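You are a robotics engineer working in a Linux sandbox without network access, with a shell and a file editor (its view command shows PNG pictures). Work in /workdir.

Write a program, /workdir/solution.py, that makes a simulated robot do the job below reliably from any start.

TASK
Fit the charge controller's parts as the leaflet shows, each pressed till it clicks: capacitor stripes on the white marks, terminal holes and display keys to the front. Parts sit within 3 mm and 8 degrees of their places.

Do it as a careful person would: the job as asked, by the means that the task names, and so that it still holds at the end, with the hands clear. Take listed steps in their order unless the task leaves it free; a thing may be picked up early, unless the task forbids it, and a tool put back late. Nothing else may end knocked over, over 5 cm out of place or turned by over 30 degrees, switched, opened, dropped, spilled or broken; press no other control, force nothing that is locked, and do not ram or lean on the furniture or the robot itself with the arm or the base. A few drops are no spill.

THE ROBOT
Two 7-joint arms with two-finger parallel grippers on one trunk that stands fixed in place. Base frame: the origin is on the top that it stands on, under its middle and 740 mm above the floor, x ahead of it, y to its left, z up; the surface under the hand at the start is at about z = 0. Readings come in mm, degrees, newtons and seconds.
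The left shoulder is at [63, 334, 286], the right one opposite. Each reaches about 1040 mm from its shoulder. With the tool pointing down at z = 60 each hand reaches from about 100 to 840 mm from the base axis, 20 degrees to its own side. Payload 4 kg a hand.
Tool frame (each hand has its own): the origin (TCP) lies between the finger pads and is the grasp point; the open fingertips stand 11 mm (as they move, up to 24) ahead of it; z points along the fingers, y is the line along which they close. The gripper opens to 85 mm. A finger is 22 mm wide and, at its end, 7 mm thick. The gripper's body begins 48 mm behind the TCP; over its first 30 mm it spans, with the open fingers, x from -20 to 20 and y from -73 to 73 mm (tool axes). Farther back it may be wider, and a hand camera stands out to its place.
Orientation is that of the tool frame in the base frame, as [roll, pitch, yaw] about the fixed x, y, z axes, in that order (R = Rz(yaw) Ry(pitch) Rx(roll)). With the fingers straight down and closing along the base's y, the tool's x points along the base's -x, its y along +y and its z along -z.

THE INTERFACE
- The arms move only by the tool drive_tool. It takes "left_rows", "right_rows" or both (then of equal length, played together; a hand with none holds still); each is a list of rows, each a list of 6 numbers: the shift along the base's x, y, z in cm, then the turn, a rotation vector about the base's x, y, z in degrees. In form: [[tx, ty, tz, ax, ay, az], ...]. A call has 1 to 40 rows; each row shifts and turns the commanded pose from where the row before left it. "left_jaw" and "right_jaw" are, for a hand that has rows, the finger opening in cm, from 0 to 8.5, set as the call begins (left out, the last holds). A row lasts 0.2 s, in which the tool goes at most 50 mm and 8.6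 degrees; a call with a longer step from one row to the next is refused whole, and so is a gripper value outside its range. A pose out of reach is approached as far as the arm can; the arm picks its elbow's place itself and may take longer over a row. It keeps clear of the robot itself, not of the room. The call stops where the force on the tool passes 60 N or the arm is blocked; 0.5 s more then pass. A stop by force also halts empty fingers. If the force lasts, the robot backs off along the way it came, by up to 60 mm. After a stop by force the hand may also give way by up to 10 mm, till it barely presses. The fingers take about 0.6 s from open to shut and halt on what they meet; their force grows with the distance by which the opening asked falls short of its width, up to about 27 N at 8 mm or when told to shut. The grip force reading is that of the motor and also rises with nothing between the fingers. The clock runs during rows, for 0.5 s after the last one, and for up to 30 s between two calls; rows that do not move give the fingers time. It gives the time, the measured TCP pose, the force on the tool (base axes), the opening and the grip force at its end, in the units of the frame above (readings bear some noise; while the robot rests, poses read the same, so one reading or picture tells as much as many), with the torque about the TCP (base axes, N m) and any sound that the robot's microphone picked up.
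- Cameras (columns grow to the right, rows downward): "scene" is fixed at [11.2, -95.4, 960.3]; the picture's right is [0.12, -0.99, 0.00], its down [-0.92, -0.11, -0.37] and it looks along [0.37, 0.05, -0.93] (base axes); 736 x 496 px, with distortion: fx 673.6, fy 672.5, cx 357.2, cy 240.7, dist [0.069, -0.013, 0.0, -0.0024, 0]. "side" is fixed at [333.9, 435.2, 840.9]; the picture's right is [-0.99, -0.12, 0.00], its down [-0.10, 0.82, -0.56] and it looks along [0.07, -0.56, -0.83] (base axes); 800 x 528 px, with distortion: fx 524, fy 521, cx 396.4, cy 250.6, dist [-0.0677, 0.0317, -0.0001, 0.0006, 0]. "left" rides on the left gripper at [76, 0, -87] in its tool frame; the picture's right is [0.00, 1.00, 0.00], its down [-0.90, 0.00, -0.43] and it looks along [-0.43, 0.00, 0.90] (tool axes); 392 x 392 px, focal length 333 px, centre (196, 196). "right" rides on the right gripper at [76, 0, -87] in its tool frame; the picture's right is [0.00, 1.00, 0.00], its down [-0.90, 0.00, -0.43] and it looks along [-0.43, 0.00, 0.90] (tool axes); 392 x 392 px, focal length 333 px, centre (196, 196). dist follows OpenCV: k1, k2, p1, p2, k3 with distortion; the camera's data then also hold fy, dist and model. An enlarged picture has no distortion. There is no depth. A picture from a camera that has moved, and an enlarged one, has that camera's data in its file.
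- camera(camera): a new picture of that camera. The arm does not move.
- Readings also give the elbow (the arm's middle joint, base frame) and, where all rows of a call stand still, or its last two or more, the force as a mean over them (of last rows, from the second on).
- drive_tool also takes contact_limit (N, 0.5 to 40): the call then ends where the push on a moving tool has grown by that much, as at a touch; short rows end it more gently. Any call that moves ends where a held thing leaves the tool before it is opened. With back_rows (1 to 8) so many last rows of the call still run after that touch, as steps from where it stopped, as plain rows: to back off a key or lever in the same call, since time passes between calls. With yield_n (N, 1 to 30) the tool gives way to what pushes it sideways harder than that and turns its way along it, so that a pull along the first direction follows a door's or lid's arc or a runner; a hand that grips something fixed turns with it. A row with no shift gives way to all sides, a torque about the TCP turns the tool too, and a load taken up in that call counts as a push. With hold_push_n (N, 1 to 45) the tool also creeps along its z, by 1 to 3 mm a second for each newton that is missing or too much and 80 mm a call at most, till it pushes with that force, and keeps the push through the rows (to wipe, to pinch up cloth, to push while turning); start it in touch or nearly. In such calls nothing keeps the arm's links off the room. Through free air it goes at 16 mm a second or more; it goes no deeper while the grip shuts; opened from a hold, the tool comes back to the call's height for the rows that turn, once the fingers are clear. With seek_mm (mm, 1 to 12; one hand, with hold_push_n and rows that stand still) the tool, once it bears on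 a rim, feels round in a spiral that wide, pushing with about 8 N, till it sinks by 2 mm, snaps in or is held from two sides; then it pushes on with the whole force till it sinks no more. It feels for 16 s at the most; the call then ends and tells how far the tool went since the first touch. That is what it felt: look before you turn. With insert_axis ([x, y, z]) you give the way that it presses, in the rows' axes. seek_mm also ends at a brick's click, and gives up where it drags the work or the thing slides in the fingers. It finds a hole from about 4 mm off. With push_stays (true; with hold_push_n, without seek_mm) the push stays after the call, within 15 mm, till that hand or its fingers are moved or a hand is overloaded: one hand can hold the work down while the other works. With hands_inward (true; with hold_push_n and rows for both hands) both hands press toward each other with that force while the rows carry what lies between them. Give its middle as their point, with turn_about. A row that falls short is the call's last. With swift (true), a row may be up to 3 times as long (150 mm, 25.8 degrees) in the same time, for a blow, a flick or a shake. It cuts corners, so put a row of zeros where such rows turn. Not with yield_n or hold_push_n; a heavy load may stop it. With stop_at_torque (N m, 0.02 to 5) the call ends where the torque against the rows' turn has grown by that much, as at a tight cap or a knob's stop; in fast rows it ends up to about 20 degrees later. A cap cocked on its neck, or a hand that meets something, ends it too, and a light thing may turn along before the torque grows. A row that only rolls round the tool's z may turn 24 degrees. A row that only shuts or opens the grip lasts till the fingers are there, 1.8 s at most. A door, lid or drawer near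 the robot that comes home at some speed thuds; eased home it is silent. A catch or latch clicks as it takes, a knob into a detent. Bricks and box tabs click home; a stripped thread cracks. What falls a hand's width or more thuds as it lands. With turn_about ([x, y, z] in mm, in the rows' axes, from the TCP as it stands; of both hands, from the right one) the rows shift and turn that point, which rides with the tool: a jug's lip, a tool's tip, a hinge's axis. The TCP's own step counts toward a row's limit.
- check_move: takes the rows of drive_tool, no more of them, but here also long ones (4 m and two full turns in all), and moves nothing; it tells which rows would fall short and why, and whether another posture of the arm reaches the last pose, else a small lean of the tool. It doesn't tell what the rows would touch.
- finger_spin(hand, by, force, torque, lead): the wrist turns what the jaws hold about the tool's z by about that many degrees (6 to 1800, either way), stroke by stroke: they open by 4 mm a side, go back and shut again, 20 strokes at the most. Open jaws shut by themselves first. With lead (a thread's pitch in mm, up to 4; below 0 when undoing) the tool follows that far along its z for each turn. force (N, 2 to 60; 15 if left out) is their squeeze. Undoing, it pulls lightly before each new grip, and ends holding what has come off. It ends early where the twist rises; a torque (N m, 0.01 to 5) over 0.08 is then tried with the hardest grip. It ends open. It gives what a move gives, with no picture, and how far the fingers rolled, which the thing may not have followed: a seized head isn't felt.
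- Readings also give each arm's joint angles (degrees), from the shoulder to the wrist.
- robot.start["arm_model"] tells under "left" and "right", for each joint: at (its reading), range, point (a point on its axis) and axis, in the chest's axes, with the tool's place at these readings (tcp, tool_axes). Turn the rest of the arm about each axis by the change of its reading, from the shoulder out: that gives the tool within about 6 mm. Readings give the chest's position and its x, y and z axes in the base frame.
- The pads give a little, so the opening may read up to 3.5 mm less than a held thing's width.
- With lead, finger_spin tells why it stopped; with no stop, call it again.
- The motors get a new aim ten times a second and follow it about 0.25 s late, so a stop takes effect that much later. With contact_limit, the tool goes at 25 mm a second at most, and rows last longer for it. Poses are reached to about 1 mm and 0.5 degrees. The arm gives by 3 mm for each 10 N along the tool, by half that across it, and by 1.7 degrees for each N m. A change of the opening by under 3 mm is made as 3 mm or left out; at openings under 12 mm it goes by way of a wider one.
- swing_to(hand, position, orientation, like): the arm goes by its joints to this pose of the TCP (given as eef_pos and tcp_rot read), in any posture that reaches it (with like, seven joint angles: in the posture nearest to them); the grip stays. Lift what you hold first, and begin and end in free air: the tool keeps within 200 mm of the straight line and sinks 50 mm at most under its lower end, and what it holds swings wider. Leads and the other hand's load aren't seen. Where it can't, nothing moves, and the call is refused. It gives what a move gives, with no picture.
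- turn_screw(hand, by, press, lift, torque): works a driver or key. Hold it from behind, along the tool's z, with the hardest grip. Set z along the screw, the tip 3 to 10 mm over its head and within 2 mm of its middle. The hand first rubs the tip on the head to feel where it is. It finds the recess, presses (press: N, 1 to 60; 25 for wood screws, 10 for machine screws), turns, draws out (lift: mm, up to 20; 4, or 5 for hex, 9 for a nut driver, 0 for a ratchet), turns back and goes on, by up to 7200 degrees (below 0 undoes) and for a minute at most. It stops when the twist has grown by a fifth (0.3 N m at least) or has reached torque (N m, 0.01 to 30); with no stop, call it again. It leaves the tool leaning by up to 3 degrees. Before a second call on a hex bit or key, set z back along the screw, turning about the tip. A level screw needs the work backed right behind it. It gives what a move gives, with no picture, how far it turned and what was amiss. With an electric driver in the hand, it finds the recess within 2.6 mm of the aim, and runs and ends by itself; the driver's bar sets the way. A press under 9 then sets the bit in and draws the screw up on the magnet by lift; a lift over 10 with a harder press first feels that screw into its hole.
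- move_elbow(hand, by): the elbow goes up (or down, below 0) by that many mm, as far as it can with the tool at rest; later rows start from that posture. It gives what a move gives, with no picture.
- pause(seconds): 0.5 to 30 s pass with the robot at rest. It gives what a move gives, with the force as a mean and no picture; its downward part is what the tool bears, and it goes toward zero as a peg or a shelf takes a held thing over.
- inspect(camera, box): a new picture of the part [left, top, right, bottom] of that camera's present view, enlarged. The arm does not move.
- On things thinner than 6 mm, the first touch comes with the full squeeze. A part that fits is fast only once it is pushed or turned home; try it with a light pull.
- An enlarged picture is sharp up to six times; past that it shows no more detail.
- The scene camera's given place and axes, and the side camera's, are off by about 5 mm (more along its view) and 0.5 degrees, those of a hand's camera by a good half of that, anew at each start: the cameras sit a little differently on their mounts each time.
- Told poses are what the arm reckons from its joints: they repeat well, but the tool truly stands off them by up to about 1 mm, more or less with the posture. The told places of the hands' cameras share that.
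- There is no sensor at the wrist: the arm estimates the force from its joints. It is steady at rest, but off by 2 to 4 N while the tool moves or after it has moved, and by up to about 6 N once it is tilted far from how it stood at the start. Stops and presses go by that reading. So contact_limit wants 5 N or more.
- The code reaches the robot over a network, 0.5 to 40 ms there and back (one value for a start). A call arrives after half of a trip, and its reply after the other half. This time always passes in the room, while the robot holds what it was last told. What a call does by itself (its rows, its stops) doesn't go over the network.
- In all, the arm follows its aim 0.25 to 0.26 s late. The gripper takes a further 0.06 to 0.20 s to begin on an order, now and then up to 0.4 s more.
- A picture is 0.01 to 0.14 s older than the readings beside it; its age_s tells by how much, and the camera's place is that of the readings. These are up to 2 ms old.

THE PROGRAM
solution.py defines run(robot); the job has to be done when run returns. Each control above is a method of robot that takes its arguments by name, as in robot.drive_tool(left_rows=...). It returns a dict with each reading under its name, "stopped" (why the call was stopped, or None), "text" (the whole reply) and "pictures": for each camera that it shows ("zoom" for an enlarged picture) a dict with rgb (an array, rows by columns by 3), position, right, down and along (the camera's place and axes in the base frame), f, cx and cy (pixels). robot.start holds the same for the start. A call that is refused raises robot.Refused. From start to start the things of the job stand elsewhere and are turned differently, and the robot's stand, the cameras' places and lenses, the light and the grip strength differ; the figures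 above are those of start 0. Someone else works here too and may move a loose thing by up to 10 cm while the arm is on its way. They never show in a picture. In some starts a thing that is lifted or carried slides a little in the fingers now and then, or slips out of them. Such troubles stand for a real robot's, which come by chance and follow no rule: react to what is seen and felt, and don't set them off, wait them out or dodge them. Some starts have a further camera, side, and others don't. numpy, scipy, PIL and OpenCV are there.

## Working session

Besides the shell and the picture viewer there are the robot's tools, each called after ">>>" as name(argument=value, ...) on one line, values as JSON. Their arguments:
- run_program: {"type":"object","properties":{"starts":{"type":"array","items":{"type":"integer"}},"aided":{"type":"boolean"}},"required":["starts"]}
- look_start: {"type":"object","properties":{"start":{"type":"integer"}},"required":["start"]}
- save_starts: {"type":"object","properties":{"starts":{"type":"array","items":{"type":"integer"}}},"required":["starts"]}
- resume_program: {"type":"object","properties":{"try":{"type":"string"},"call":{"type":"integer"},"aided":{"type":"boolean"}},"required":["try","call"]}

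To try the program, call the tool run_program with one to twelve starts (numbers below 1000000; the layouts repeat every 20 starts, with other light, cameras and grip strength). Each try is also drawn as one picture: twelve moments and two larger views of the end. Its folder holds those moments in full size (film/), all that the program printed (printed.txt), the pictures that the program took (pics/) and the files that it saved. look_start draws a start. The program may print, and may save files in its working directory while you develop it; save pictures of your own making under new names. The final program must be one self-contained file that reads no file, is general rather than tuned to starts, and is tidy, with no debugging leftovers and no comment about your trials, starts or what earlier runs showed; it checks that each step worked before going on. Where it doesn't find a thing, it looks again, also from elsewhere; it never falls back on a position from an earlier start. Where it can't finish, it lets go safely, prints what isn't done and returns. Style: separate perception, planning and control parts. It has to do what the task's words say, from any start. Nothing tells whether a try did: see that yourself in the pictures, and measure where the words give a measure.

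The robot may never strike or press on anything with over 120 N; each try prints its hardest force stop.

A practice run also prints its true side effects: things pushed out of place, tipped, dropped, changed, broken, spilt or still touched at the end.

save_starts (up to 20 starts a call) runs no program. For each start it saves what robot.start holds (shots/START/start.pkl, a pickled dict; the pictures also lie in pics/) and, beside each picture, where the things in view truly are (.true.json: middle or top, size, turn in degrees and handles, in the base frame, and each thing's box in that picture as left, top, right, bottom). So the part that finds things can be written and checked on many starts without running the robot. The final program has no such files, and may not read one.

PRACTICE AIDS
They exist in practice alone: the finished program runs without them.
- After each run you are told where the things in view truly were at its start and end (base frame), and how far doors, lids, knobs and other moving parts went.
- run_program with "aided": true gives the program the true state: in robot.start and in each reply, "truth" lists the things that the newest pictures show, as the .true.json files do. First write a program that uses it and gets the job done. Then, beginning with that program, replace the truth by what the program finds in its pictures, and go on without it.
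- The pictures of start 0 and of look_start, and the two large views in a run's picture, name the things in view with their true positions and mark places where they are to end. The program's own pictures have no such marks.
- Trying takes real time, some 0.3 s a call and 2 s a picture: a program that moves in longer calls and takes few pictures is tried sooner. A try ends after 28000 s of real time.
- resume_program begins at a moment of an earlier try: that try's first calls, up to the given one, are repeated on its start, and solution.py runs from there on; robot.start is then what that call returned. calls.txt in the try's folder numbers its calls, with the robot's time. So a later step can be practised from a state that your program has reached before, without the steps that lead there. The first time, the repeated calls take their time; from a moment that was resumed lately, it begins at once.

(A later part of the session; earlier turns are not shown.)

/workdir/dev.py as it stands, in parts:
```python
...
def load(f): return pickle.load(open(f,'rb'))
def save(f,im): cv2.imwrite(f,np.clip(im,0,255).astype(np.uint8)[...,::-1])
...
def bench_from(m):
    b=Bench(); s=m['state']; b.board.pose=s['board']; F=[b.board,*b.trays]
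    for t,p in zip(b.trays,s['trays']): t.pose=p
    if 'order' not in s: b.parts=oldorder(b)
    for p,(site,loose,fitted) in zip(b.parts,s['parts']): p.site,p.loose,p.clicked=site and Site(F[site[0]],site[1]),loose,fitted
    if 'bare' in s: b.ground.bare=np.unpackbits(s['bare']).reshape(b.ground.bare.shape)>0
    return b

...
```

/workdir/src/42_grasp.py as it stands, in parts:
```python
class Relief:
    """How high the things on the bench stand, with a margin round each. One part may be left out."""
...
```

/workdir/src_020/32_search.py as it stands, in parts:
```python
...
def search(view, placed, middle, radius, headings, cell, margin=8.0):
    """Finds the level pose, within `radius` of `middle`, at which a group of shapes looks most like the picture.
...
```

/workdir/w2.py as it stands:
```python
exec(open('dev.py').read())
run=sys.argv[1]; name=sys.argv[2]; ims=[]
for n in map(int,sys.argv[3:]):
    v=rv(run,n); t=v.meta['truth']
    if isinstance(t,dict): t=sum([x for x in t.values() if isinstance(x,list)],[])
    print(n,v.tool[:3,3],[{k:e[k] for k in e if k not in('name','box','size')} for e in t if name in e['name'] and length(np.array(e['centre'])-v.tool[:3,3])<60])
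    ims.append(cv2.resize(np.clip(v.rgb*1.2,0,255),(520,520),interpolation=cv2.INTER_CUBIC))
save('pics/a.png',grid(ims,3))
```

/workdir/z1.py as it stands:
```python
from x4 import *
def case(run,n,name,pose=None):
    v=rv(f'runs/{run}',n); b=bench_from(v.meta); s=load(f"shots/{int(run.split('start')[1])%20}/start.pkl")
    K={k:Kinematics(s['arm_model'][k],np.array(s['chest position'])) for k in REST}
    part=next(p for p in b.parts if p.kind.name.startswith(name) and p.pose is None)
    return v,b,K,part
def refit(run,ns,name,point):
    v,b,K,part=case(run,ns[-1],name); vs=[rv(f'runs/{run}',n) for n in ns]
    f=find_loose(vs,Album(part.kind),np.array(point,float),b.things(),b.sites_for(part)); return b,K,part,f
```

```bash
cd /workdir && cat > z9.py <<'E'
import glob,re,sys,numpy as np
np.set_printoptions(precision=2,suppress=True,linewidth=170)
num=lambda l:[float(x) for x in re.findall(r'-?\d+\.?\d*',l)]
for run in sorted(sum([glob.glob(f'runs/{r}_*') for r in sys.argv[1:]],[])):
    z={}; A={'left':[],'right':[]}; T=[]; 
    for l in open(run+'/log.txt'):
        if l.startswith('cal'): z[l.split()[1]]=num(l)[8]-30
        if l.startswith('====='): name=l[6:].strip(); first=True; plans=0
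        if l.startswith('plan'): side=re.search('left|right',l.split('tray')[-1]).group(); plans+=1
        if l.startswith('above') and plans==1: ab=num(l)
        if l.startswith('at ') and plans==1: A[side].append(ab[2]+num(l)[2])
        if l.startswith('touch') and first and plans==1:
            first=False
            if name in('red fuse','display module','yellow fuse'): T.append(num(l)[2])
    print(run[5:],*[f"{s[0]} cal {z[s]:5.2f} pick z {np.median(A[s] or [9]):5.2f} |" for s in z],np.array(T))
E
python z9.py 019 020
```

```text
019_start58 l cal -0.23 pick z -0.65 | r cal -0.79 pick z -1.47 | [6.05 6.56 5.37]
019_start59 l cal -0.41 pick z -0.39 | r cal -0.65 pick z -0.76 | [6.17 6.41 6.02]
019_start60 l cal -0.16 pick z -0.36 | r cal -1.44 pick z -1.52 | [5.26 6.06 6.43]
019_start61 l cal -0.11 pick z  0.00 | r cal -0.63 pick z -0.56 | [6.07 5.69 5.25]
019_start62 l cal -0.18 pick z -0.45 | r cal -0.82 pick z -0.96 | [6.03 5.84 6.11]
019_start63 l cal -0.30 pick z -0.14 | r cal -0.65 pick z -0.83 | [6.49 6.28 6.1 ]
019_start64 l cal -0.30 pick z -0.52 | r cal -1.46 pick z -1.76 | [5.48 7.09 5.8 ]
019_start65 l cal -0.04 pick z -0.42 | r cal -1.13 pick z -1.90 | [5.82 5.81 5.88]
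019_start66 l cal -0.11 pick z -1.03 | r cal -1.19 pick z -1.82 | [5.94]
019_start67 l cal -0.35 pick z -0.31 | r cal -0.62 pick z -0.86 | [5.4  5.7  6.43]
020_start68 l cal -0.61 pick z -0.31 | r cal -0.42 pick z -0.80 | [5.44 7.79 5.84]
020_start69 l cal -0.18 pick z -0.20 | r cal -0.69 pick z -1.00 | [5.99]
020_start70 l cal -0.09 pick z  0.40 | r cal -0.77 pick z -1.47 | [5.36 6.42 5.17]
020_start71 l cal  0.01 pick z  9.00 | r cal -2.35 pick z -0.14 | [8.37]
020_start72 l cal  0.26 pick z  0.29 | r cal -0.68 pick z -0.65 | [5.61 6.14 5.52]
020_start73 l cal  0.32 pick z -0.27 | r cal -0.69 pick z -0.92 | [5.99 5.82]
020_start74 l cal -0.30 pick z  9.00 | r cal -0.81 pick z -1.48 | []
020_start75 l cal -0.13 pick z -0.26 | r cal -0.47 pick z -0.58 | [5.9  5.68]
020_start76 l cal -0.11 pick z  9.00 | r cal -1.10 pick z -1.13 | []
020_start77 l cal -0.38 pick z -0.56 | r cal -0.94 pick z -0.86 | [5.88 5.99]
```

```bash
cd /workdir && cat > z10.py <<'E'
import glob,re,sys,numpy as np
num=lambda l:[float(x) for x in re.findall(r'-?\d+\.?\d*',l)]
LEAD={'red':6,'yel':6,'buz':4,'dis':6,'gre':7,'blu':7,'men':9,'rel':4,'rin':4,'hea':16,'cap':4}
for run in sorted(sum([glob.glob(f'runs/{r}_*') for r in sys.argv[1:]],[])):
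    T=[]
    def flush():
        global T
        if len(T)>1: print(run[5:],name[:6],'lead',LEAD[name[:3]],plan[:32],' '.join(f'({a:.1f},{b:.1f},{c:.1f})' for a,b,c in T[:7]),len(T))
        T=[]
    for l in open(run+'/log.txt'):
        if l.startswith(('=====','plan')): flush()
        if l.startswith('====='): name=l[6:].strip()
        if l.startswith('plan'): plan=re.sub(r'\.\d+','',l[5:].split('[')[0])
        if l.startswith('touch'): T.append(num(l)[:3])
    flush()
E
python z10.py 019 020; for a in "72 heat" "77 yellow"; do set -- $a; grep "TROUBLE\|^plan\|INJECT\|^laid\|^loose\|=====\|^push\|^seated\|^hand" runs/020_start$1/log.txt | awk -v a="===== $2" 'index($0,a)==1{f=1;print;next} /=====/{f=0} f' | cut -c1-100 | sed 's/  */ /g' | tr '\n' '|' | cut -c1-2600; echo; done
```

```text
019_start58 capaci lead 4 board left 0 0 17 30  (0.4,0.1,3.0) (-0.2,0.1,2.9) 2
019_start58 capaci lead 4 board right 0 0 17 30  (-0.3,-0.5,3.2) (0.1,0.1,0.5) 2
019_start59 yellow lead 6 board left 0 0 5 17  (-0.2,-0.1,6.4) (0.9,-0.1,6.3) (0.0,-0.0,6.5) (1.4,0.4,6.2) (0.1,-0.0,6.1) (-0.1,-0.1,6.2) (0.3,0.1,6.2) 7
019_start60 yellow lead 6 board left 0 0 5 17  (0.9,0.2,6.1) (1.4,0.1,5.9) 2
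019_start60 buzzer lead 4 board right 0 0 13 26  (-0.0,0.2,3.1) (0.3,0.0,3.2) (-0.1,0.5,3.0) (-1.5,0.8,4.1) (-0.4,0.1,3.2) (-0.1,-1.1,4.5) (-0.2,0.2,3.0) 7
019_start61 yellow lead 6 board left 15 15 5 17  (0.8,-0.1,5.7) (0.6,0.1,5.7) 2
019_start62 yellow lead 6 board left 0 0 5 17  (0.8,-0.0,5.8) (0.6,0.1,5.6) 2
019_start62 menu k lead 9 board right 0 0 16 28  (0.4,-0.2,7.7) (0.1,-0.1,3.2) 2
019_start63 menu k lead 9 board right 0 0 16 28  (0.2,-0.6,7.3) (0.2,-0.3,7.2) (-0.4,-0.6,6.7) (0.4,0.0,7.1) (0.1,-0.4,7.1) (0.4,0.3,6.8) (0.6,-0.8,7.2) 8
019_start67 yellow lead 6 board left 0 0 5 17  (0.8,0.1,5.7) (1.0,-0.1,5.6) (0.0,0.2,5.6) 3
020_start68 yellow lead 6 board left 0 0 5 17  (0.8,-0.2,7.8) (0.5,-0.1,5.9) (-0.2,-0.4,6.3) 3
020_start69 red fu lead 6 board right 70 20 19 31  (0.3,0.4,4.7) (0.5,0.7,5.0) (0.0,1.2,4.6) (0.7,-0.7,4.8) (-1.0,-0.5,4.5) 5
020_start69 red fu lead 6 board right 70 19 19 31  (-0.1,-0.2,5.0) (-0.9,-0.5,4.7) (-0.1,0.6,4.8) (0.1,-1.1,4.8) (-0.7,-0.0,4.7) (0.6,0.1,4.5) (0.0,-0.3,4.5) 7
020_start69 yellow lead 6 board left 0 0 5 17  (0.5,-0.1,6.0) (0.6,0.2,6.7) (-0.7,0.2,6.5) 3
020_start69 menu k lead 9 board right 5 5 16 28  (-0.1,-0.6,7.2) (0.1,-0.5,7.3) 2
020_start70 red fu lead 6 board right 5 4 5 17  (-0.2,0.3,5.4) (-0.8,-0.2,5.5) (0.6,0.3,5.2) 3
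020_start70 yellow lead 6 board left 5 5 5 17  (0.2,0.1,6.4) (-0.1,0.3,5.7) (0.1,0.0,5.5) 3
020_start70 green  lead 7 board left 0 0 13 25  (-1.3,-0.5,7.7) (-0.2,-0.0,2.0) 2
020_start70 blue t lead 7 board left 5 5 13 25  (-1.2,-0.3,7.0) (0.9,0.3,1.1) 2
020_start70 menu k lead 9 board right 5 5 16 28  (-0.5,-0.0,7.7) (0.7,0.2,6.5) 2
020_start70 capaci lead 4 board left 0 0 17 30  (-1.0,0.2,5.2) (-0.1,-0.1,1.7) 2
020_start71 red fu lead 6 board right 30 30 5 17  (-0.5,-0.1,8.4) (-0.2,0.1,8.3) (0.7,-0.1,8.1) (-1.6,-0.2,7.9) (-1.0,1.2,7.7) (-0.6,-0.8,8.2) (-0.0,-0.1,8.0) 11
020_start71 red fu lead 6 board right 60 29 19 31  (-0.4,0.7,5.8) (-0.1,0.7,6.4) 2
020_start72 red fu lead 6 board right 0 0 5 17  (-0.0,-0.1,5.6) (0.1,-0.0,5.6) 2
020_start72 yellow lead 6 board left 0 0 5 17  (0.7,-0.0,6.1) (0.8,0.0,6.5) (-0.7,0.2,5.8) 3
020_start73 yellow lead 6 board left 5 5 5 17  (0.2,-0.1,5.8) (0.2,-0.1,5.9) (-0.3,0.1,5.4) 3
020_start75 yellow lead 6 board left 60 30 5 17  (0.2,0.3,6.4) (0.1,0.2,6.1) (-0.7,0.2,6.5) (0.3,-0.2,6.2) (-0.1,-0.5,6.3) (0.6,-0.1,6.4) (-0.1,-0.1,6.5) 11
020_start77 yellow lead 6 left tray left 65 24 19 31  (-0.4,0.2,6.0) (-0.2,0.1,5.7) (0.6,-1.1,-0.5) 3
020_start77 yellow lead 6 board left 0 0 5 17  (0.4,-0.3,6.3) (0.5,-0.2,6.3) (-0.3,0.2,5.8) (0.9,0.2,6.1) (0.0,0.1,6.0) (0.0,0.4,6.7) (0.4,0.0,6.3) 7
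020_start77 yellow lead 6 board left 15 7 5 17  (0.7,-0.0,6.6) (0.9,-0.1,6.2) (0.3,0.2,6.1) 3
===== heat sink|plan board right 0.00 0.02 18.00 30.01 [376.86 -86.09 29.17]|hand [ 0.01 0.02 0.61 -0.01 0.02 -0.01] 0.95|push 15 1.52 False|push 19 1.32 False|push 23 0.42 True|===== heat sink|plan board right 0.00 0.02 18.00 30.01 [ 377.25 -128.26 29.19]|INJECT heat sink [ 377.3 -130.31 124.77]|TROUBLE it slipped out of the fingers|loose [ 368.63 -129.88 44.68] 86.73 2.01 0.33 0.98 0.09 0.12 0.67|loose [ 430.99 -171.25 12.15] 179.85 69.23 0.71 1.00 0.64 0.56 0.12|plan None left 20.00 55.00 18.00 30.07 [455.78 -31.35 18.38]|laid -0.08|loose [454.24 -40.46 11.74] 90.13 8.86 0.81 1.02 0.43 0.73 0.09|plan board right 60.00 30.13 18.00 23.21 [ 377.58 -128.21 30.05]|TROUBLE it is not in its place|loose [420.14 -20.41 11.95] 89.88 -177.64 0.68 0.92 0.36 0.78 0.08|plan None right 5.00 4.88 18.00 23.10 [188.08 -31.14 12.05]|TROUBLE the fingers met something|loose [419.48 -19.9 11.83] 90.18 12.73 0.71 0.92 0.38 0.77 0.08|plan None right 0.00 0.18 18.00 23.10 [187.7 -30.83 12.05]|TROUBLE the fingers met something|loose [418.61 -19.58 11.92] 90.03 138.02 0.64 0.89 0.40 0.78 0.09|plan None left 0.00 0.09 26.02 31.01 [190.87 -31.22 12.05]|TROUBLE the fingers met something|loose [418.47 -19.46 11.84] 90.41 105.43 0.61 0.90 0.40 0.78 0.09|plan None left 5.00 4.68 26.02 38.17 [190.78 -31.26 12.05]|TROUBLE the fingers met something|loose [418.61 -19.37 12.32] 90.12 113.78 0.60 0.89 0.39 0.77 0.08|plan None left 5.00 5.13 26.02 38.05 [190.85 -31.22 12.05]|TROUBLE the fingers met something|loose [418.75 -19.45 12.25] 90.48 -90.82 0.67 0.90 0.39 0.77 0.09|plan None left 0.00 0.19 26.02 31.20 [190.62 -31.09 12.05]|TROUBLE the fingers met something|loose [418.45 -19.36 12.09] 90.27 -48.84 0.64 0.89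 0.40 0.76 0.08|plan None left 5.00 4.39 26.02 38.11 [191.03 -31.35 12.06]|TROUBLE the fingers met something|loose [418.49 -19.56 12.19] 90.30 120.44 0.67 0.90 0.39 0.77 0.08|plan None right 0.00 0.41 26.02 31.13 [187.38 -56.84 12.05]|laid -0.67|loose [190.1 -43.14 12.16] 90.96 74.83 0.85 1.04 0.42 0.67 0.09|plan board left 25.00 65.96 18.00 30.05 [ 377.51 -127.97 30.05]|hand [ 0.01 0.01 -0.47 -0.02 0.02 -0.01] 0.81|push 15 1.44 False|push 19 -0.13 True|

===== yellow fuse|plan board left 0.00 0.03 5.00 17.00 [295.64 -94.59 39.16]|INJECT yellow fuse [302.42 -69.37 124.89]|TROUBLE it slipped out of the fingers|loose [388.31 -20.82 32.75] 87.44 -32.43 0.80 0.95 0.94 0.79 0.03|plan None left 0.00 2.56 19.00 31.11 [183.42 96.9 2.5 ]|laid -0.16|loose [189.87 98.82 2.56] 89.05 102.12 0.78 1.00 0.83 0.62 0.03|plan left tray left 65.00 24.05 19.00 31.14 [364.02 173.13 11.96]|hand [ 0. -0.01 -3.92 0. -0. -0. ] 0.20|TROUBLE it has turned in the fingers|TROUBLE it slipped out of the fingers|loose [357.15 185.3 14.56] 91.73 -92.82 0.69 1.00 0.93 0.73 0.16|plan None left 0.00 1.69 19.00 24.04 [183.98 95.36 2.51]|laid 1.19|loose [190.89 98.75 2.58] 90.10 -62.88 0.78 1.00 0.84 0.61 0.03|plan left tray left 65.00 25.10 19.00 31.06 [364.11 173.22 11.99]|hand [ 0.01 0. -1.57 -0. 0.01 -0. ] 0.47|push 8 4.06 False|plan board left 0.00 0.01 5.00 17.00 [296.41 -92.47 39.96]|TROUBLE the fingers did not get hold of it|loose [359.46 163.35 13.2 ] 41.75 -88.35 0.17 0.62 -0.01 0.03 0.98|loose [398.44 172.13 14.4 ] 92.90 -88.08 0.60 0.96 0.78 0.58 0.20|plan None left 5.00 2.06 19.00 31.26 [184.27 59.68 2.51]|laid -0.15|loose [189.11 63.32 2.32] 89.82 121.70 0.71 1.00 0.91 0.69 0.02|plan left tray left 65.00 24.82 19.00 31.01 [364.15 173.43 12. ]|hand [ 0.01 -0.01 -1.17 0. 0. -0. ] 0.46|hand [-0.01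 0. 0.58 0. -0. -0. ] 0.65|hand [-0.01 -0. 0.16 -0. -0. -0. ] 0.64|push 8 -0.51 False|plan board left 0.00 0.01 5.00 17.00 [296.51 -92.6 39.98]|hand [-0. -0.01 -2.64 0. -0. -0. ] 0.93|hand [-0. -0. -0.01 0. -0. -0. ] 0.91|hand [-0. 0. 0. -0. -0. 0.] 0.92|hand [-0. 0. 0. -0. -0. 0.] 0.93|hand [-0. 0. -0. -0. -0. 0.] 0.93|hand [ 2. 0.07 1.69 -0.03 -10.79 0.06] 0.81|hand [-0. -0. 0.39 0. -0. -0. ] 0.76|push 15 2.67 False|push 19 2.57 False|push 23 2.57 False|push 26 2.56 False|seated [-0.04 -0.07 4.81 0. -0. 0. ] 0.27|TROUBLE it does not stand in its seat|loose [295.64 -95.92 48.32] 22.35 -90.13 0.94 0.96 0.53 0.56 0.04|plan board left 15.00 7.35 5.00 17.11 [296.43 -92.24 39.97]|hand [-0. -0. 0.21 -0. -0. -0. ] 0.72|hand [-0.01 -0. 0.18 -0. -0. -0. ] 0.81|hand [-0. 0. 0.03 0. -0. 0. ] 0.81|push 15 0.56 True|
```

```bash
cd /workdir && for s in 69 70 72 73; do awk -v a="===== yellow" 'index($0,a)==1{f=1;next} /=====/{f=0} f' runs/020_start$s/log.txt | grep "^touch\|^rim\|^push\|hold_push" | sed -e 's/.*F\[\([^]]*\)\].*/F(\1)/' -e 's/\(touch \[ *[-0-9.]* *[-0-9.]* *[-0-9.]*\).*/\1]/' | tr '\n' ' ' | sed 's/  */ /g; s/touch/\ntouch/g'; echo; done; grep -B1 "fingers met" runs/020_start72/log.txt | grep "#" | cut -c1-220
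```

```text
touch [ 0.45 -0.05 5.99] F(-0.7, 0.7, 9.9) rim 5.39 F(-1.5, 3.7, 14.2) rim 4.89 
touch [0.6 0.17 6.67] F(-2.0, 0.2, 9.1) rim 6.17 F(-2.9, 2.0, 14.8) rim 6.07 
touch [-0.67 0.16 6.49] F(0.2, -0.2, 9.5) rim 5.69 F(0.0, -0.1, 12.6) rim 3.99 F(-0.7, -0.3, 11.7) push 15 0.69 True 

touch [ 0.17 0.14 6.42] F(-0.6, 0.1, 9.1) rim 5.93 F(-0.6, 2.9, 15.0) rim 5.73 
touch [-0.11 0.32 5.71] F(-1.4, 1.3, 10.1) rim 5.41 F(-0.9, 2.3, 14.2) rim 4.61 
touch [ 0.07 0.01 5.5] F(0.9, -0.7, 9.0) rim 4.60 F(-0.9, 2.5, 15.4) rim 4.20 F(-1.1, 2.4, 15.7) push 15 4.20 False F(-0.7, 1.1, 10.5) push 19 -0.80 True 

touch [ 0.71 -0. 6.14] F(-1.0, 4.1, 10.6) rim 5.74 F(-1.3, 5.0, 14.7) rim 5.24 
touch [ 0.81 0.03 6.5] F(-1.5, 3.6, 9.3) rim 6.20 F(-2.4, 5.5, 15.3) rim 6.20 
touch [-0.74 0.21 5.83] F(0.4, 0.0, 8.0) rim 4.83 F(0.6, -0.2, 10.5) rim -0.07 

touch [ 0.19 -0.05 5.82] F(-1.1, 2.2, 8.9) rim 5.42 F(-2.1, 4.1, 15.1) rim 5.42 
touch [ 0.16 -0.15 5.87] F(-1.7, 0.9, 9.6) rim 5.36 F(-2.7, 2.7, 15.4) rim 5.26 
touch [-0.34 0.15 5.43] F(-1.0, 3.1, 11.4) rim 4.52 F(-0.9, 3.9, 15.1) rim 4.13 F(-0.8, 3.9, 15.1) push 15 4.13 False F(-1.7, 3.4, 16.4) push 19 -0.87 True 
   #492 1025.9 r [425.2, -4.9, 44.7] [180.0, 5.1, 64.3] F[-1.4, 0.1, 2.0] op 22.4/0.0 E-135.1 {'contact_limit': 8} stopped in row 6 (right hand): the force on the tool changed by as much as was asked; the commanded pose 
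   #521 1117.5 r [425.0, -4.1, 42.2] [180.0, 0.0, 65.7] F[-1.2, -0.8, 2.1] op 22.8/0.0 E-146.9 {'contact_limit': 8} stopped in row 6 (right hand): the force on the tool changed by as much as was asked; the commanded pose
   #547 1197.5 l [417.5, -19.7, 46.2] [179.7, -1.1, -22.7] F[-1.7, 0.8, 3.6] op 30.8/0.1 E135.1 {'contact_limit': 8} stopped in row 6 (left hand): the force on the tool changed by as much as was asked; the commanded pose
   #573 1283.6 l [420.9, -21.7, 66.2] [179.6, 2.8, -23.0] F[-4.5, 1.6, 10.6] op 38.8/0.1 E139.1 {'contact_limit': 15}  
   #600 1372.4 l [417.2, -20.5, 29.2] [179.8, -5.2, -23.1] F[-3.4, -0.5, 6.7] op 38.5/0.3 E130.1 {'contact_limit': 8}  
   #627 1461.8 l [417.6, -20.1, 45.9] [179.6, -1.1, -23.5] F[-1.5, -0.2, 1.3] op 31.1/0.0 E135.1 {'contact_limit': 8} stopped in row 6 (left hand): the force on the tool changed by as much as was asked; the commanded pos
   #653 1550.0 l [419.9, -20.9, 65.1] [179.7, 3.1, -23.5] F[-5.7, 0.5, 5.0] op 38.8/0.1 E139.0 {'contact_limit': 15}  
```

```bash
cd /workdir && cat y10.py; python y10.py 019; python y10.py 020; for s in 59 60 61 62 67; do awk -v a="===== yellow" 'index($0,a)==1{f=1;next} /=====/{f=0} f' runs/019_start$s/log.txt | grep "^touch\|^rim\|^push\|hold_push" | sed -e 's/.*F\[\([^]]*\)\].*/F(\1)/' -e 's/\(touch \[ *[-0-9.]* *[-0-9.]* *[-0-9.]*\).*/\1]/' | tr '\n' ' ' | sed 's/  */ /g; s/touch/\ntouch/g' | head -4| cut -c1-150; done;
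```

```text
from dev import *
import re,collections
R=collections.defaultdict(list); T=collections.defaultdict(list)
for run in sorted(glob.glob('runs/019_*')):
    L=open(run+'/log.txt').read().split('\n'); idx=-1; first=False
    ns=[]
    for i,l in enumerate(L):
        if l.startswith('====='): idx+=1; first=True
        if l.startswith('touch') and first and idx<16: T[idx].append([float(x) for x in re.findall(r'-?\d+\.\d*',l)][:3]); first=False
        if l.startswith('review'): ns.append(int(L[i-1].split()[0][1:]))
    for k,n in enumerate(ns[:16]):
        v=rv(run,n); b=bench_from(v.meta); p=b.parts[k]
        f=fit_pose([v],p.kind.shape,p.pose,(1.5,1.5,.02,.02,.02,.02),b.things(p),(1.5,1,.5))
        R[k].append(carry(inverse(p.seat.pose),f.pose[:3,3])[:2])
for k in range(16): print(f'{LEAFLET[k][0].name[:12]:13}',LEAFLET[k][1],'seen',np.median(R[k],0),np.std(R[k],0),'touch',np.median(T[k],0),np.std(T[k],0))
red fuse      (6.8, -42, 10) seen [-0.    0.13] [0.22 0.07] touch [-0.47  0.01  5.99] [0.43 0.17 0.36]
yellow fuse   (35.7, -42, 10) seen [0.03 0.17] [0.08 0.04] touch [ 0.79 -0.03  6.06] [0.33 0.13 0.44]
buzzer        (60, -42, 0) seen [0.09 0.02] [0.05 0.04] touch [-0.02 -0.03  1.01] [0.18 0.29 1.03]
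display modu  (64.7, 0, 8) seen [ 0.02 -0.01] [0.11 0.06] touch [-0.46  0.02  6.02] [0.16 0.23 0.39]
green termin  (-79, -42, 10) seen [-0.32 -0.11] [0.17 0.1 ] touch [0.15 0.11 1.3 ] [0.43 0.09 0.55]
grey termina  (-52, -42, 10) seen [-0.23 -0.11] [0.11 0.1 ] touch [0.15 0.16 1.54] [0.25 0.21 0.35]
blue termina  (-25, -42, 10) seen [-0.23 -0.09] [0.08 0.07] touch [0.11 0.02 1.51] [0.24 0.19 0.58]
menu knob     (84, -42, 10.4) seen [ 0.06 -0.02] [0.1  0.13] touch [-0.23  0.07  1.56] [0.43 0.28 3.01]
relay         (-71, 0, 0) seen [ 0.22 -0.11] [0.19 0.08] touch [0.21 0.32 1.47] [0.22 0.21 0.33]
relay         (-29, 0, 0) seen [ 0.11 -0.11] [0.11 0.1 ] touch [-0.13  0.03  0.97] [0.28 0.21 0.2 ]
ring choke    (13, 0, 0) seen [ 0.71 -0.06] [0.04 0.19] touch [ 0.04 -0.08  1.32] [0.26 0.29 0.86]
heat sink     (27, 40, 0) seen [ 0.   -0.01] [0.07 0.11] touch [-0.31 -0.06  1.64] [0.16 0.19 0.31]
heat sink     (69, 40, 0) seen [ 0.02 -0.06] [0.07 0.13] touch [-0.21  0.05  1.51] [0.29 0.16 4.39]
capacitor     (-77, 40, 0) seen [-0.07 -0.05] [0.12 0.09] touch [0.06 0.14 1.12] [0.18 0.19 0.69]
capacitor     (-46, 40, 0) seen [-0.04 -0.04] [0.07 0.1 ] touch [0.13 0.11 1.47] [0.3  0.16 0.3 ]
capacitor     (-15, 40, 0) seen [-0.03 -0.02] [0.05 0.09] touch [ 0.13 -0.01  1.08] [0.28 0.28 0.96]
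red fuse      (6.8, -42, 10) seen [-0.    0.13] [0.22 0.07] touch [-0.47  0.01  5.99] [0.43 0.17 0.36]
yellow fuse   (35.7, -42, 10) seen [0.03 0.17] [0.08 0.04] touch [ 0.79 -0.03  6.06] [0.33 0.13 0.44]
buzzer        (60, -42, 0) seen [0.09 0.02] [0.05 0.04] touch [-0.02 -0.03  1.01] [0.18 0.29 1.03]
display modu  (64.7, 0, 8) seen [ 0.02 -0.01] [0.11 0.06] touch [-0.46  0.02  6.02] [0.16 0.23 0.39]
green termin  (-79, -42, 10) seen [-0.32 -0.11] [0.17 0.1 ] touch [0.15 0.11 1.3 ] [0.43 0.09 0.55]
grey termina  (-52, -42, 10) seen [-0.23 -0.11] [0.11 0.1 ] touch [0.15 0.16 1.54] [0.25 0.21 0.35]
blue termina  (-25, -42, 10) seen [-0.23 -0.09] [0.08 0.07] touch [0.11 0.02 1.51] [0.24 0.19 0.58]
menu knob     (84, -42, 10.4) seen [ 0.06 -0.02] [0.1  0.13] touch [-0.23  0.07  1.56] [0.43 0.28 3.01]
relay         (-71, 0, 0) seen [ 0.22 -0.11] [0.19 0.08] touch [0.21 0.32 1.47] [0.22 0.21 0.33]
relay         (-29, 0, 0) seen [ 0.11 -0.11] [0.11 0.1 ] touch [-0.13  0.03  0.97] [0.28 0.21 0.2 ]
ring choke    (13, 0, 0) seen [ 0.71 -0.06] [0.04 0.19] touch [ 0.04 -0.08  1.32] [0.26 0.29 0.86]
heat sink     (27, 40, 0) seen [ 0.   -0.01] [0.07 0.11] touch [-0.31 -0.06  1.64] [0.16 0.19 0.31]
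heat sink     (69, 40, 0) seen [ 0.02 -0.06] [0.07 0.13] touch [-0.21  0.05  1.51] [0.29 0.16 4.39]
capacitor     (-77, 40, 0) seen [-0.07 -0.05] [0.12 0.09] touch [0.06 0.14 1.12] [0.18 0.19 0.69]
capacitor     (-46, 40, 0) seen [-0.04 -0.04] [0.07 0.1 ] touch [0.13 0.11 1.47] [0.3  0.16 0.3 ]
capacitor     (-15, 40, 0) seen [-0.03 -0.02] [0.05 0.09] touch [ 0.13 -0.01  1.08] [0.28 0.28 0.96]

touch [-0.22 -0.13 6.41] F(-0.2, 3.3, 11.1) rim 6.32 F(-0.8, 4.4, 15.0) rim 6.33 
touch [ 0.95 -0.1 6.28] F(-0.6, 2.7, 10.5) rim 6.11 F(-1.5, 2.7, 15.8) rim 6.11 
touch [ 0.01 -0.01 6.51] F(-1.0, 2.9, 10.2) rim 6.43 F(-0.5, 3.6, 15.6) rim 6.43 

touch [ 0.86 0.19 6.06] F(-0.9, 1.2, 9.4) rim 5.16 F(-1.7, 3.2, 15.4) rim 4.96 
touch [ 1.35 0.05 5.93] F(-0.6, 0.6, 9.9) rim 5.02 F(-1.0, 2.5, 12.8) rim 3.32 F(-1.0, 2.4, 14.4) push 15 2.82 False F(-1.5, 3.5, 18.3) push 19 -0.28 

touch [ 0.75 -0.15 5.69] F(-2.7, 0.7, 11.2) rim 5.21 F(-3.5, 0.5, 14.5) rim 5.18 
touch [0.57 0.1 5.73] F(-4.2, 0.4, 10.4) rim 5.21 F(-4.9, 3.5, 14.9) rim 4.25 F(-5.0, 3.6, 15.4) push 15 4.15 False F(-4.0, 3.0, 16.3) push 19 2.17 Fa

touch [ 0.79 -0.03 5.84] F(-1.2, 1.4, 10.1) rim 5.14 F(-1.6, 3.9, 14.7) rim 4.74 
touch [ 0.6 0.12 5.58] F(-1.3, 0.6, 10.0) rim 4.58 F(-2.0, 3.9, 16.3) rim 4.38 F(-1.7, 3.3, 14.5) push 15 4.38 False F(-1.3, 1.8, 11.2) push 19 -0.72 

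touch [ 0.82 0.1 5.7] F(0.4, 1.6, 9.5) rim 4.90 F(-0.5, 3.8, 15.7) rim 4.60 
touch [ 0.96 -0.05 5.64] F(0.2, 2.1, 9.3) rim 5.24 F(-0.4, 5.5, 15.8) rim 4.94 
touch [ 0.02 0.22 5.58] F(1.9, 1.5, 9.5) rim 4.88 F(1.2, 2.9, 14.2) rim 3.08 F(1.1, 3.7, 16.1) push 15 2.58 False F(1.2, 2.1, 14.2) push 19 -0.42 True
```

```bash
cd /workdir && cat > z11.py <<'E'
import glob,re,sys,numpy as np,collections
np.set_printoptions(precision=2,suppress=True,linewidth=170)
num=lambda l:[float(x) for x in re.findall(r'-?\d+\.?\d*',l)]
R=collections.defaultdict(list)
for run in sorted(sum([glob.glob(f'runs/{r}_*') for r in sys.argv[1:]],[])):
    L=open(run+'/log.txt').read().split('\n'); idx=-1
    for i,l in enumerate(L):
        if l.startswith('====='): idx+=1; first=True; name=l[6:12]
        if l.startswith('plan'): sgn=None
        if l.startswith('touch') and first and idx<16:
            first=False; a,b=num(L[i-2]),num(L[i-1]); t=num(l)
            R[idx,name,L[i-1].split()[2]].append([b[2]-a[2],b[3]-a[3],t[0],t[1],b[8],b[9],a[8],a[9]])
for k in sorted(R):
    if len(R[k])>3: X=np.array(R[k]); print(k,len(X),'pre->touch dx dy',np.median(X[:,:2],0),X[:,:2].std(0),'touch',np.median(X[:,2:4],0),'F',np.median(X[:,4:6],0),'Fpre',np.median(X[:,6:],0))
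E
python z11.py 019 020; awk -v a="===== yellow" 'index($0,a)==1{f=1;next} /=====/{f=0} f' runs/020_start72/log.txt | sed -n '17,48p' | grep -v "CUR\|held\|inspect\|camera" | cut -c1-125
```

```text
(0, 'red fu', 'r') 18 pre->touch dx dy [0.2  0.35] [0.38 0.21] touch [-0.46  0.04] F [-0.5  -0.35] Fpre [0.1 0.2]
(1, 'yellow', 'l') 16 pre->touch dx dy [ 0.05 -0.6 ] [0.25 0.37] touch [ 0.62 -0.04] F [-0.05  0.1 ] Fpre [ 0.25 -0.3 ]
(2, 'buzzer', 'r') 15 pre->touch dx dy [0.3 0.1] [0.34 0.26] touch [-0.04  0.02] F [ 0.  -0.7] Fpre [ 0.5 -0.3]
(3, 'displa', 'r') 15 pre->touch dx dy [-0.1  0.3] [0.41 0.28] touch [-0.26 -0.01] F [ 0.  -0.3] Fpre [-0.1 -0.4]
(4, 'green ', 'l') 15 pre->touch dx dy [0.2 0.1] [0.3  0.48] touch [-0.03  0.09] F [-0.2 -0.2] Fpre [ 0.6 -0.3]
(5, 'grey t', 'l') 14 pre->touch dx dy [ 0.3 -0.1] [0.32 0.4 ] touch [0.16 0.23] F [0.4 0. ] Fpre [ 0.25 -0.15]
(6, 'blue t', 'l') 14 pre->touch dx dy [ 0.05 -0.3 ] [0.28 0.32] touch [ 0.15 -0.02] F [ 0.55 -0.75] Fpre [0.   0.05]
(7, 'menu k', 'r') 14 pre->touch dx dy [0.15 0.05] [0.35 0.26] touch [-0.16  0.11] F [-0.3  -0.95] Fpre [ 0.1 -0.1]
(8, 'relay', 'l') 14 pre->touch dx dy [ 0.2  -0.25] [0.24 0.36] touch [0.21 0.22] F [-0.15 -0.1 ] Fpre [0.4  0.05]
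(9, 'relay', 'l') 14 pre->touch dx dy [ 0.   -0.15] [0.25 0.38] touch [ 0.08 -0.01] F [0.   0.25] Fpre [0.3 0.1]
(10, 'ring c', 'r') 13 pre->touch dx dy [0.4 0.1] [0.25 0.32] touch [ 0.04 -0.06] F [-0.2 -0.8] Fpre [ 0.3 -0.5]
(11, 'heat s', 'r') 13 pre->touch dx dy [0.2 0.1] [0.31 0.39] touch [-0.29  0.  ] F [ 0.3 -0.4] Fpre [-0.2 -0.5]
(12, 'heat s', 'r') 12 pre->touch dx dy [0. 0.] [0.33 0.37] touch [-0.21  0.01] F [ 0.25 -0.15] Fpre [-0.2  -0.45]
(13, 'capaci', 'l') 12 pre->touch dx dy [ 0.3 -0.2] [0.42 0.34] touch [0.06 0.17] F [ 0.1 -0.2] Fpre [0.3  0.15]
(14, 'capaci', 'l') 13 pre->touch dx dy [ 0.3 -0.1] [0.28 0.34] touch [0.07 0.19] F [0.  0.3] Fpre [ 0.1 -0.3]
(15, 'capaci', 'r') 13 pre->touch dx dy [ 0.1 -0.2] [0.23 0.26] touch [ 0.11 -0.01] F [-0.3 -0.6] Fpre [ 0.1 -0.4]
   #71 145.2 l [294.0, -94.9, 81.5] [179.8, 0.2, -90.0] F[0.4, -0.4, -0.8] op 5.2/29.5 E105.1   
close board [-0.59  0.45  1.04  0.    0.    0.04] 0.96
hand [-0.   -0.    0.24 -0.   -0.   -0.  ] 0.84
   #74 146.7 l [294.4, -94.3, 75.9] [179.8, 0.2, -90.0] F[0.2, 0.2, -1.2] op 5.2/29.5 E101.9   
   #75 148.2 l [294.6, -95.0, 72.7] [179.8, 0.2, -90.0] F[0.3, 0.4, 1.8] op 5.2/30.0 E100.2 {'contact_limit': 6} stopped in r
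touch [ 0.71 -0.    6.14 -0.19 -0.08 -0.06]
   #76 149.4 l [294.6, -95.0, 72.3] [179.8, 0.2, -90.0] F[-1.0, 4.1, 10.6] op 5.2/29.4 E100.2 {'hold_push_n': 10}  
rim 5.74
   #77 150.8 l [294.7, -94.7, 71.8] [179.8, 0.2, -90.0] F[-1.3, 5.0, 14.7] op 5.2/29.2 E100.0 {'hold_push_n': 15}  
rim 5.24
   #78 152.3 l [294.2, -93.6, 75.1] [179.8, 0.2, -90.0] F[0.4, 0.2, 0.9] op 5.2/29.5 E102.1   
close board [ 0.18 -0.12 -0.02 -0.    0.    0.02] 0.96
hand [ 0.   -0.   -0.09 -0.    0.   -0.  ] 0.73
   #81 153.6 l [294.2, -95.0, 74.8] [-179.5, 0.5, -90.0] F[-1.0, -1.0, -0.6] op 5.2/29.8 E100.0   
   #82 155.0 l [294.3, -95.4, 73.2] [-179.5, 0.5, -90.0] F[-0.3, 0.7, 0.7] op 5.2/29.6 E98.9 {'contact_limit': 6} stopped in 
touch [ 0.81  0.03  6.5   0.51  0.22 -0.09]
   #83 156.3 l [294.3, -95.5, 72.9] [-179.5, 0.4, -90.0] F[-1.5, 3.6, 9.3] op 5.2/29.3 E98.9 {'hold_push_n': 10}  
rim 6.20
   #84 157.6 l [294.4, -95.4, 72.9] [-179.5, 0.4, -90.0] F[-2.4, 5.5, 15.3] op 5.2/29.3 E98.9 {'hold_push_n': 15}  
rim 6.20
   #85 158.9 l [294.5, -94.4, 74.3] [-180.0, 0.2, -89.5] F[3.6, -0.1, 1.8] op 5.2/29.7 E102.1   
close board [-0.08  0.12 -0.04 -0.    0.   -0.  ] 0.96
```

```bash
cd /workdir && grep -n "#57[0-3] " runs/020_start72/log.txt | cut -c1-100; cat > z12.py <<'E'
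from z1 import *
run,n=sys.argv[1],int(sys.argv[2])
v=rv('runs/'+run,n); b=bench_from(v.meta)
c=Relief(b).cells; im=np.dstack([np.clip(c*4,0,255),np.clip(c*2,0,255),np.clip(c*.5,0,255)])
for x in range(0,900,100): im[:,x+100]=(0,90,255)
im=im[200:1400,100:800].transpose(1,0,2)[::-1,::-1]
sc=cv2.imread(f'runs/{run}/pics/000_scene.png')[...,::-1]
save('pics/a.png',np.hstack([cv2.resize(im,(850,496),interpolation=cv2.INTER_AREA),cv2.resize(sc,(736,496))]))
E
python z12.py 020_start72 572
```

```text
807:   #570 1278.5 l [426.9, -22.5, 125.4] [179.8, 5.2, -22.6] F[0.8, 1.4, -0.4] op 85.0/0.0 E154.0 
808:   #571 1280.0 l [426.8, -22.5, 125.2] [179.8, 5.2, -22.6] F[0.8, 1.5, -0.3] op 38.8/0.1 E154.0 
809:   #572 inspect left aim-cam [-0.39  0.29  0.09 -0.02 -0.    0.03] bias [ 1.25 -0.59 -0.51]
811:   #573 1283.6 l [420.9, -21.7, 66.2] [179.6, 2.8, -23.0] F[-4.5, 1.6, 10.6] op 38.8/0.1 E139.1 
```

View /workdir/pics/a.png

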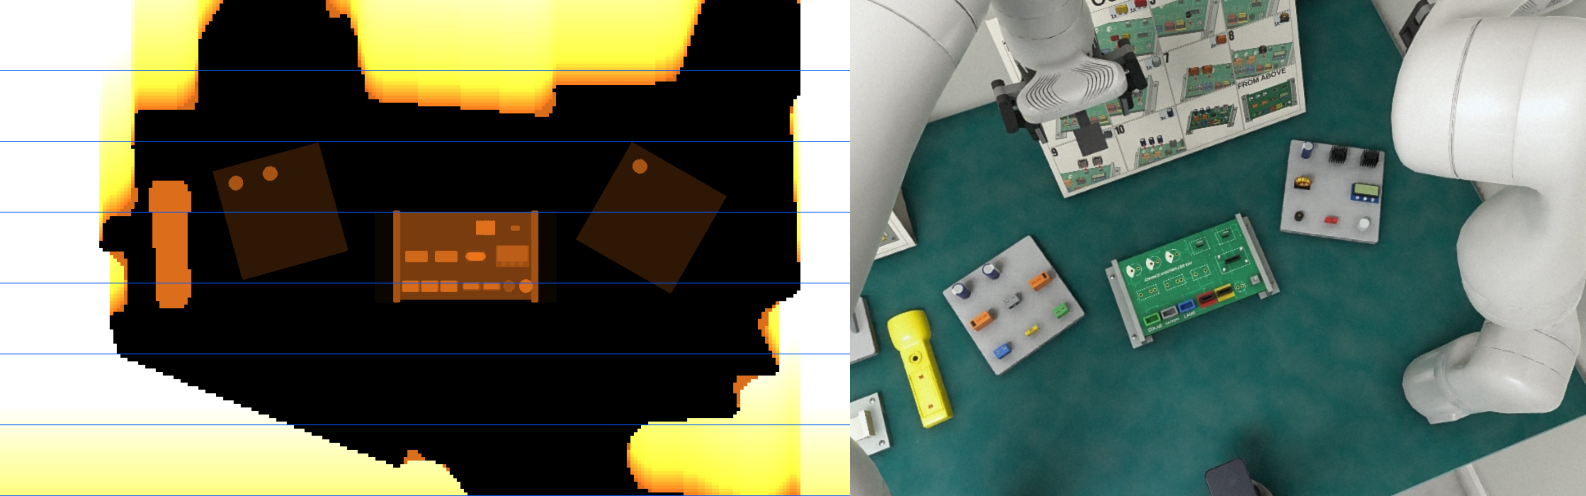

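```bash
cd /workdir && grep -n "#4[6-7][0-9] \|#49[0-3] \|#54[4-8] \|#57[3-4] " runs/020_start72/log.txt | grep -v "aim-cam" | cut -c1-150 | sed -n '1,30p'; python w2.py runs/020_start72 "heat" 490 545 572 2>&1 | cut -c1-300; python - <<'E'
from dev import *
for n in (572,):
    print([t for t in load(f'runs/020_start72/v{n}.pkl')['truth'] if 'heat' in t['name']])
E
```

```text
665:   #460 927.1 r [630.0, -292.7, 141.6] [174.3, -49.9, 31.2] F[-4.4, -0.2, 2.7] op 85.0/0.0 E-276.1 SWING to [ 630.3 -292.9  141.7] like [ 16.  39.
666:   #461 930.4 r [445.0, -125.2, 126.4] [179.5, -60.0, 84.8] F[-1.8, -1.2, 4.1] op 85.0/0.2 E-192.1 SWING to [ 445.1 -125.1  126.7] like [  27.   6
667:   #462 932.1 r [445.1, -125.5, 126.4] [179.5, -60.0, 84.8] F[-0.1, -2.0, 3.0] op 23.4/0.0 E-192.1 {'right_jaw': 2.320959871136754}  
671:   #464 936.4 r [615.2, -234.5, 176.6] [146.5, -45.6, 75.6] F[-2.0, -0.2, 2.9] op 23.4/0.1 E-274.0 SWING to [ 614.9 -234.7  176.4] like [ 18.  35.
672:   #465 939.4 r [579.4, -354.7, 236.3] [155.7, -40.1, 32.3] F[-0.9, -0.9, 1.8] op 23.4/0.1 E-315.0 SWING to [ 579.3 -354.7  236.5] like [ 10.  14.
673:   #466 942.3 r [381.9, -319.4, 244.1] [-179.8, -20.0, 0.1] F[0.9, -2.1, 4.0] op 23.4/0.0 E-338.0 SWING to [ 382.1 -319.2  244.3] like [  4.  -6. 
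674:   #467 944.0 r [382.0, -319.5, 244.0] [-179.8, -20.0, 0.1] F[1.0, -2.1, 4.1] op 85.0/0.1 E-338.1 {'right_jaw': 8.5}  
677:   #469 949.0 r [299.3, -348.7, 221.4] [179.8, 0.0, -90.0] F[0.3, -1.2, 1.8] op 85.0/0.1 E-332.9 SWING to [ 299.6 -349.1  221.5] like [ -3.  -3.  
678:   #470 953.1 l [312.9, 131.7, 240.7] [-171.9, -6.2, -67.9] F[0.1, -1.7, 1.3] op 85.0/0.1 E334.1 SWING to [313.  131.4 241.1] like [ 43.   1.   0.
679:   #471 955.7 l [329.8, -52.8, 260.7] [180.0, -19.9, -45.2] F[-0.4, -1.6, -0.9] op 85.0/0.1 E260.9 SWING to [329.6 -52.1 261.2] like [ 58.  12.  -
682:   #473 958.6 l [391.0, 204.9, 243.2] [-180.0, -20.2, 0.0] F[-1.0, -0.9, 0.2] op 85.0/0.0 E338.1 SWING to [390.7 204.2 243.1] like [ 30.  -0.  -0.
685:   #475 961.7 l [446.4, -33.8, 242.0] [-179.7, -20.0, -44.9] F[-0.6, 0.9, -0.7] op 85.0/0.1 E235.0 SWING to [446.1 -33.3 242.9] like [43. 21.  0. 
688:   #477 965.4 l [399.6, -0.5, 125.5] [179.8, -25.0, -44.8] F[0.8, -1.0, -0.5] op 85.0/0.1 E217.9 SWING to [399.5  -0.2 125.3] like [ 44.  25.  -0.
690:   #479 969.2 l [420.3, -65.5, 125.3] [-179.9, 10.1, -90.2] F[1.5, -1.7, -0.6] op 85.0/0.0 E101.2 SWING to [420.9 -65.1 125.4] like [51. 46. -0. 7
705:   #491 1024.2 r [425.4, -5.8, 62.5] [180.0, 5.1, 64.2] F[-1.2, -2.8, 1.6] op 22.8/0.1 E-141.0 {'contact_limit': 15}  
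706:   #492 1025.9 r [425.2, -4.9, 44.7] [180.0, 5.1, 64.3] F[-1.4, 0.1, 2.0] op 22.4/0.0 E-135.1 {'contact_limit': 8} stopped in row 6 (right hand): 
708:   #493 1028.1 r [425.6, -6.0, 126.4] [179.9, 5.0, 64.2] F[-0.4, -1.7, 2.4] op 22.8/0.0 E-163.9   
773:   #544 1192.2 l [417.5, -19.0, 125.1] [180.0, 0.2, -22.6] F[-1.4, -1.5, -1.0] op 30.8/0.1 E161.9 {'left_jaw': 3.101322439806717}  
776:   #546 1195.8 l [417.4, -19.5, 60.4] [180.0, 0.2, -22.6] F[-0.5, -1.3, 0.1] op 30.8/0.2 E138.9 {'contact_limit': 15}  
777:   #547 1197.5 l [417.5, -19.7, 46.2] [179.7, -1.1, -22.7] F[-1.7, 0.8, 3.6] op 30.8/0.1 E135.1 {'contact_limit': 8} stopped in row 6 (left hand):
779:   #548 1199.7 l [416.9, -19.2, 125.4] [-179.8, 0.0, -22.7] F[-0.5, -2.4, -1.1] op 30.8/0.1 E162.0   
811:   #573 1283.6 l [420.9, -21.7, 66.2] [179.6, 2.8, -23.0] F[-4.5, 1.6, 10.6] op 38.8/0.1 E139.1 {'contact_limit': 15}  
813:   #574 1285.7 l [420.3, -20.6, 120.8] [179.9, 5.0, -23.0] F[-0.5, -0.2, -2.2] op 38.8/0.0 E154.0   
490 [429.13  -0.01 124.75] []
545 [418.96 -19.41 124.52] []
572 [428.53 -22.97 124.74] []
[{'name': 'heat sink', 'centre': [377.0, -85.0, 43.0], 'size': [24.0, 18.0, 26.0], 'yaw': -90.0, 'tilt': 0, 'foot_top_z': [30.0, 56.0]}, {'name': 'heat sink', 'centre': [418.0, -19.0, 12.0], 'size': [24.0, 18.0, 26.0], 'yaw': 67.0, 'tilt': 90, 'foot_top_z': [0.0, 24.0]}]
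```

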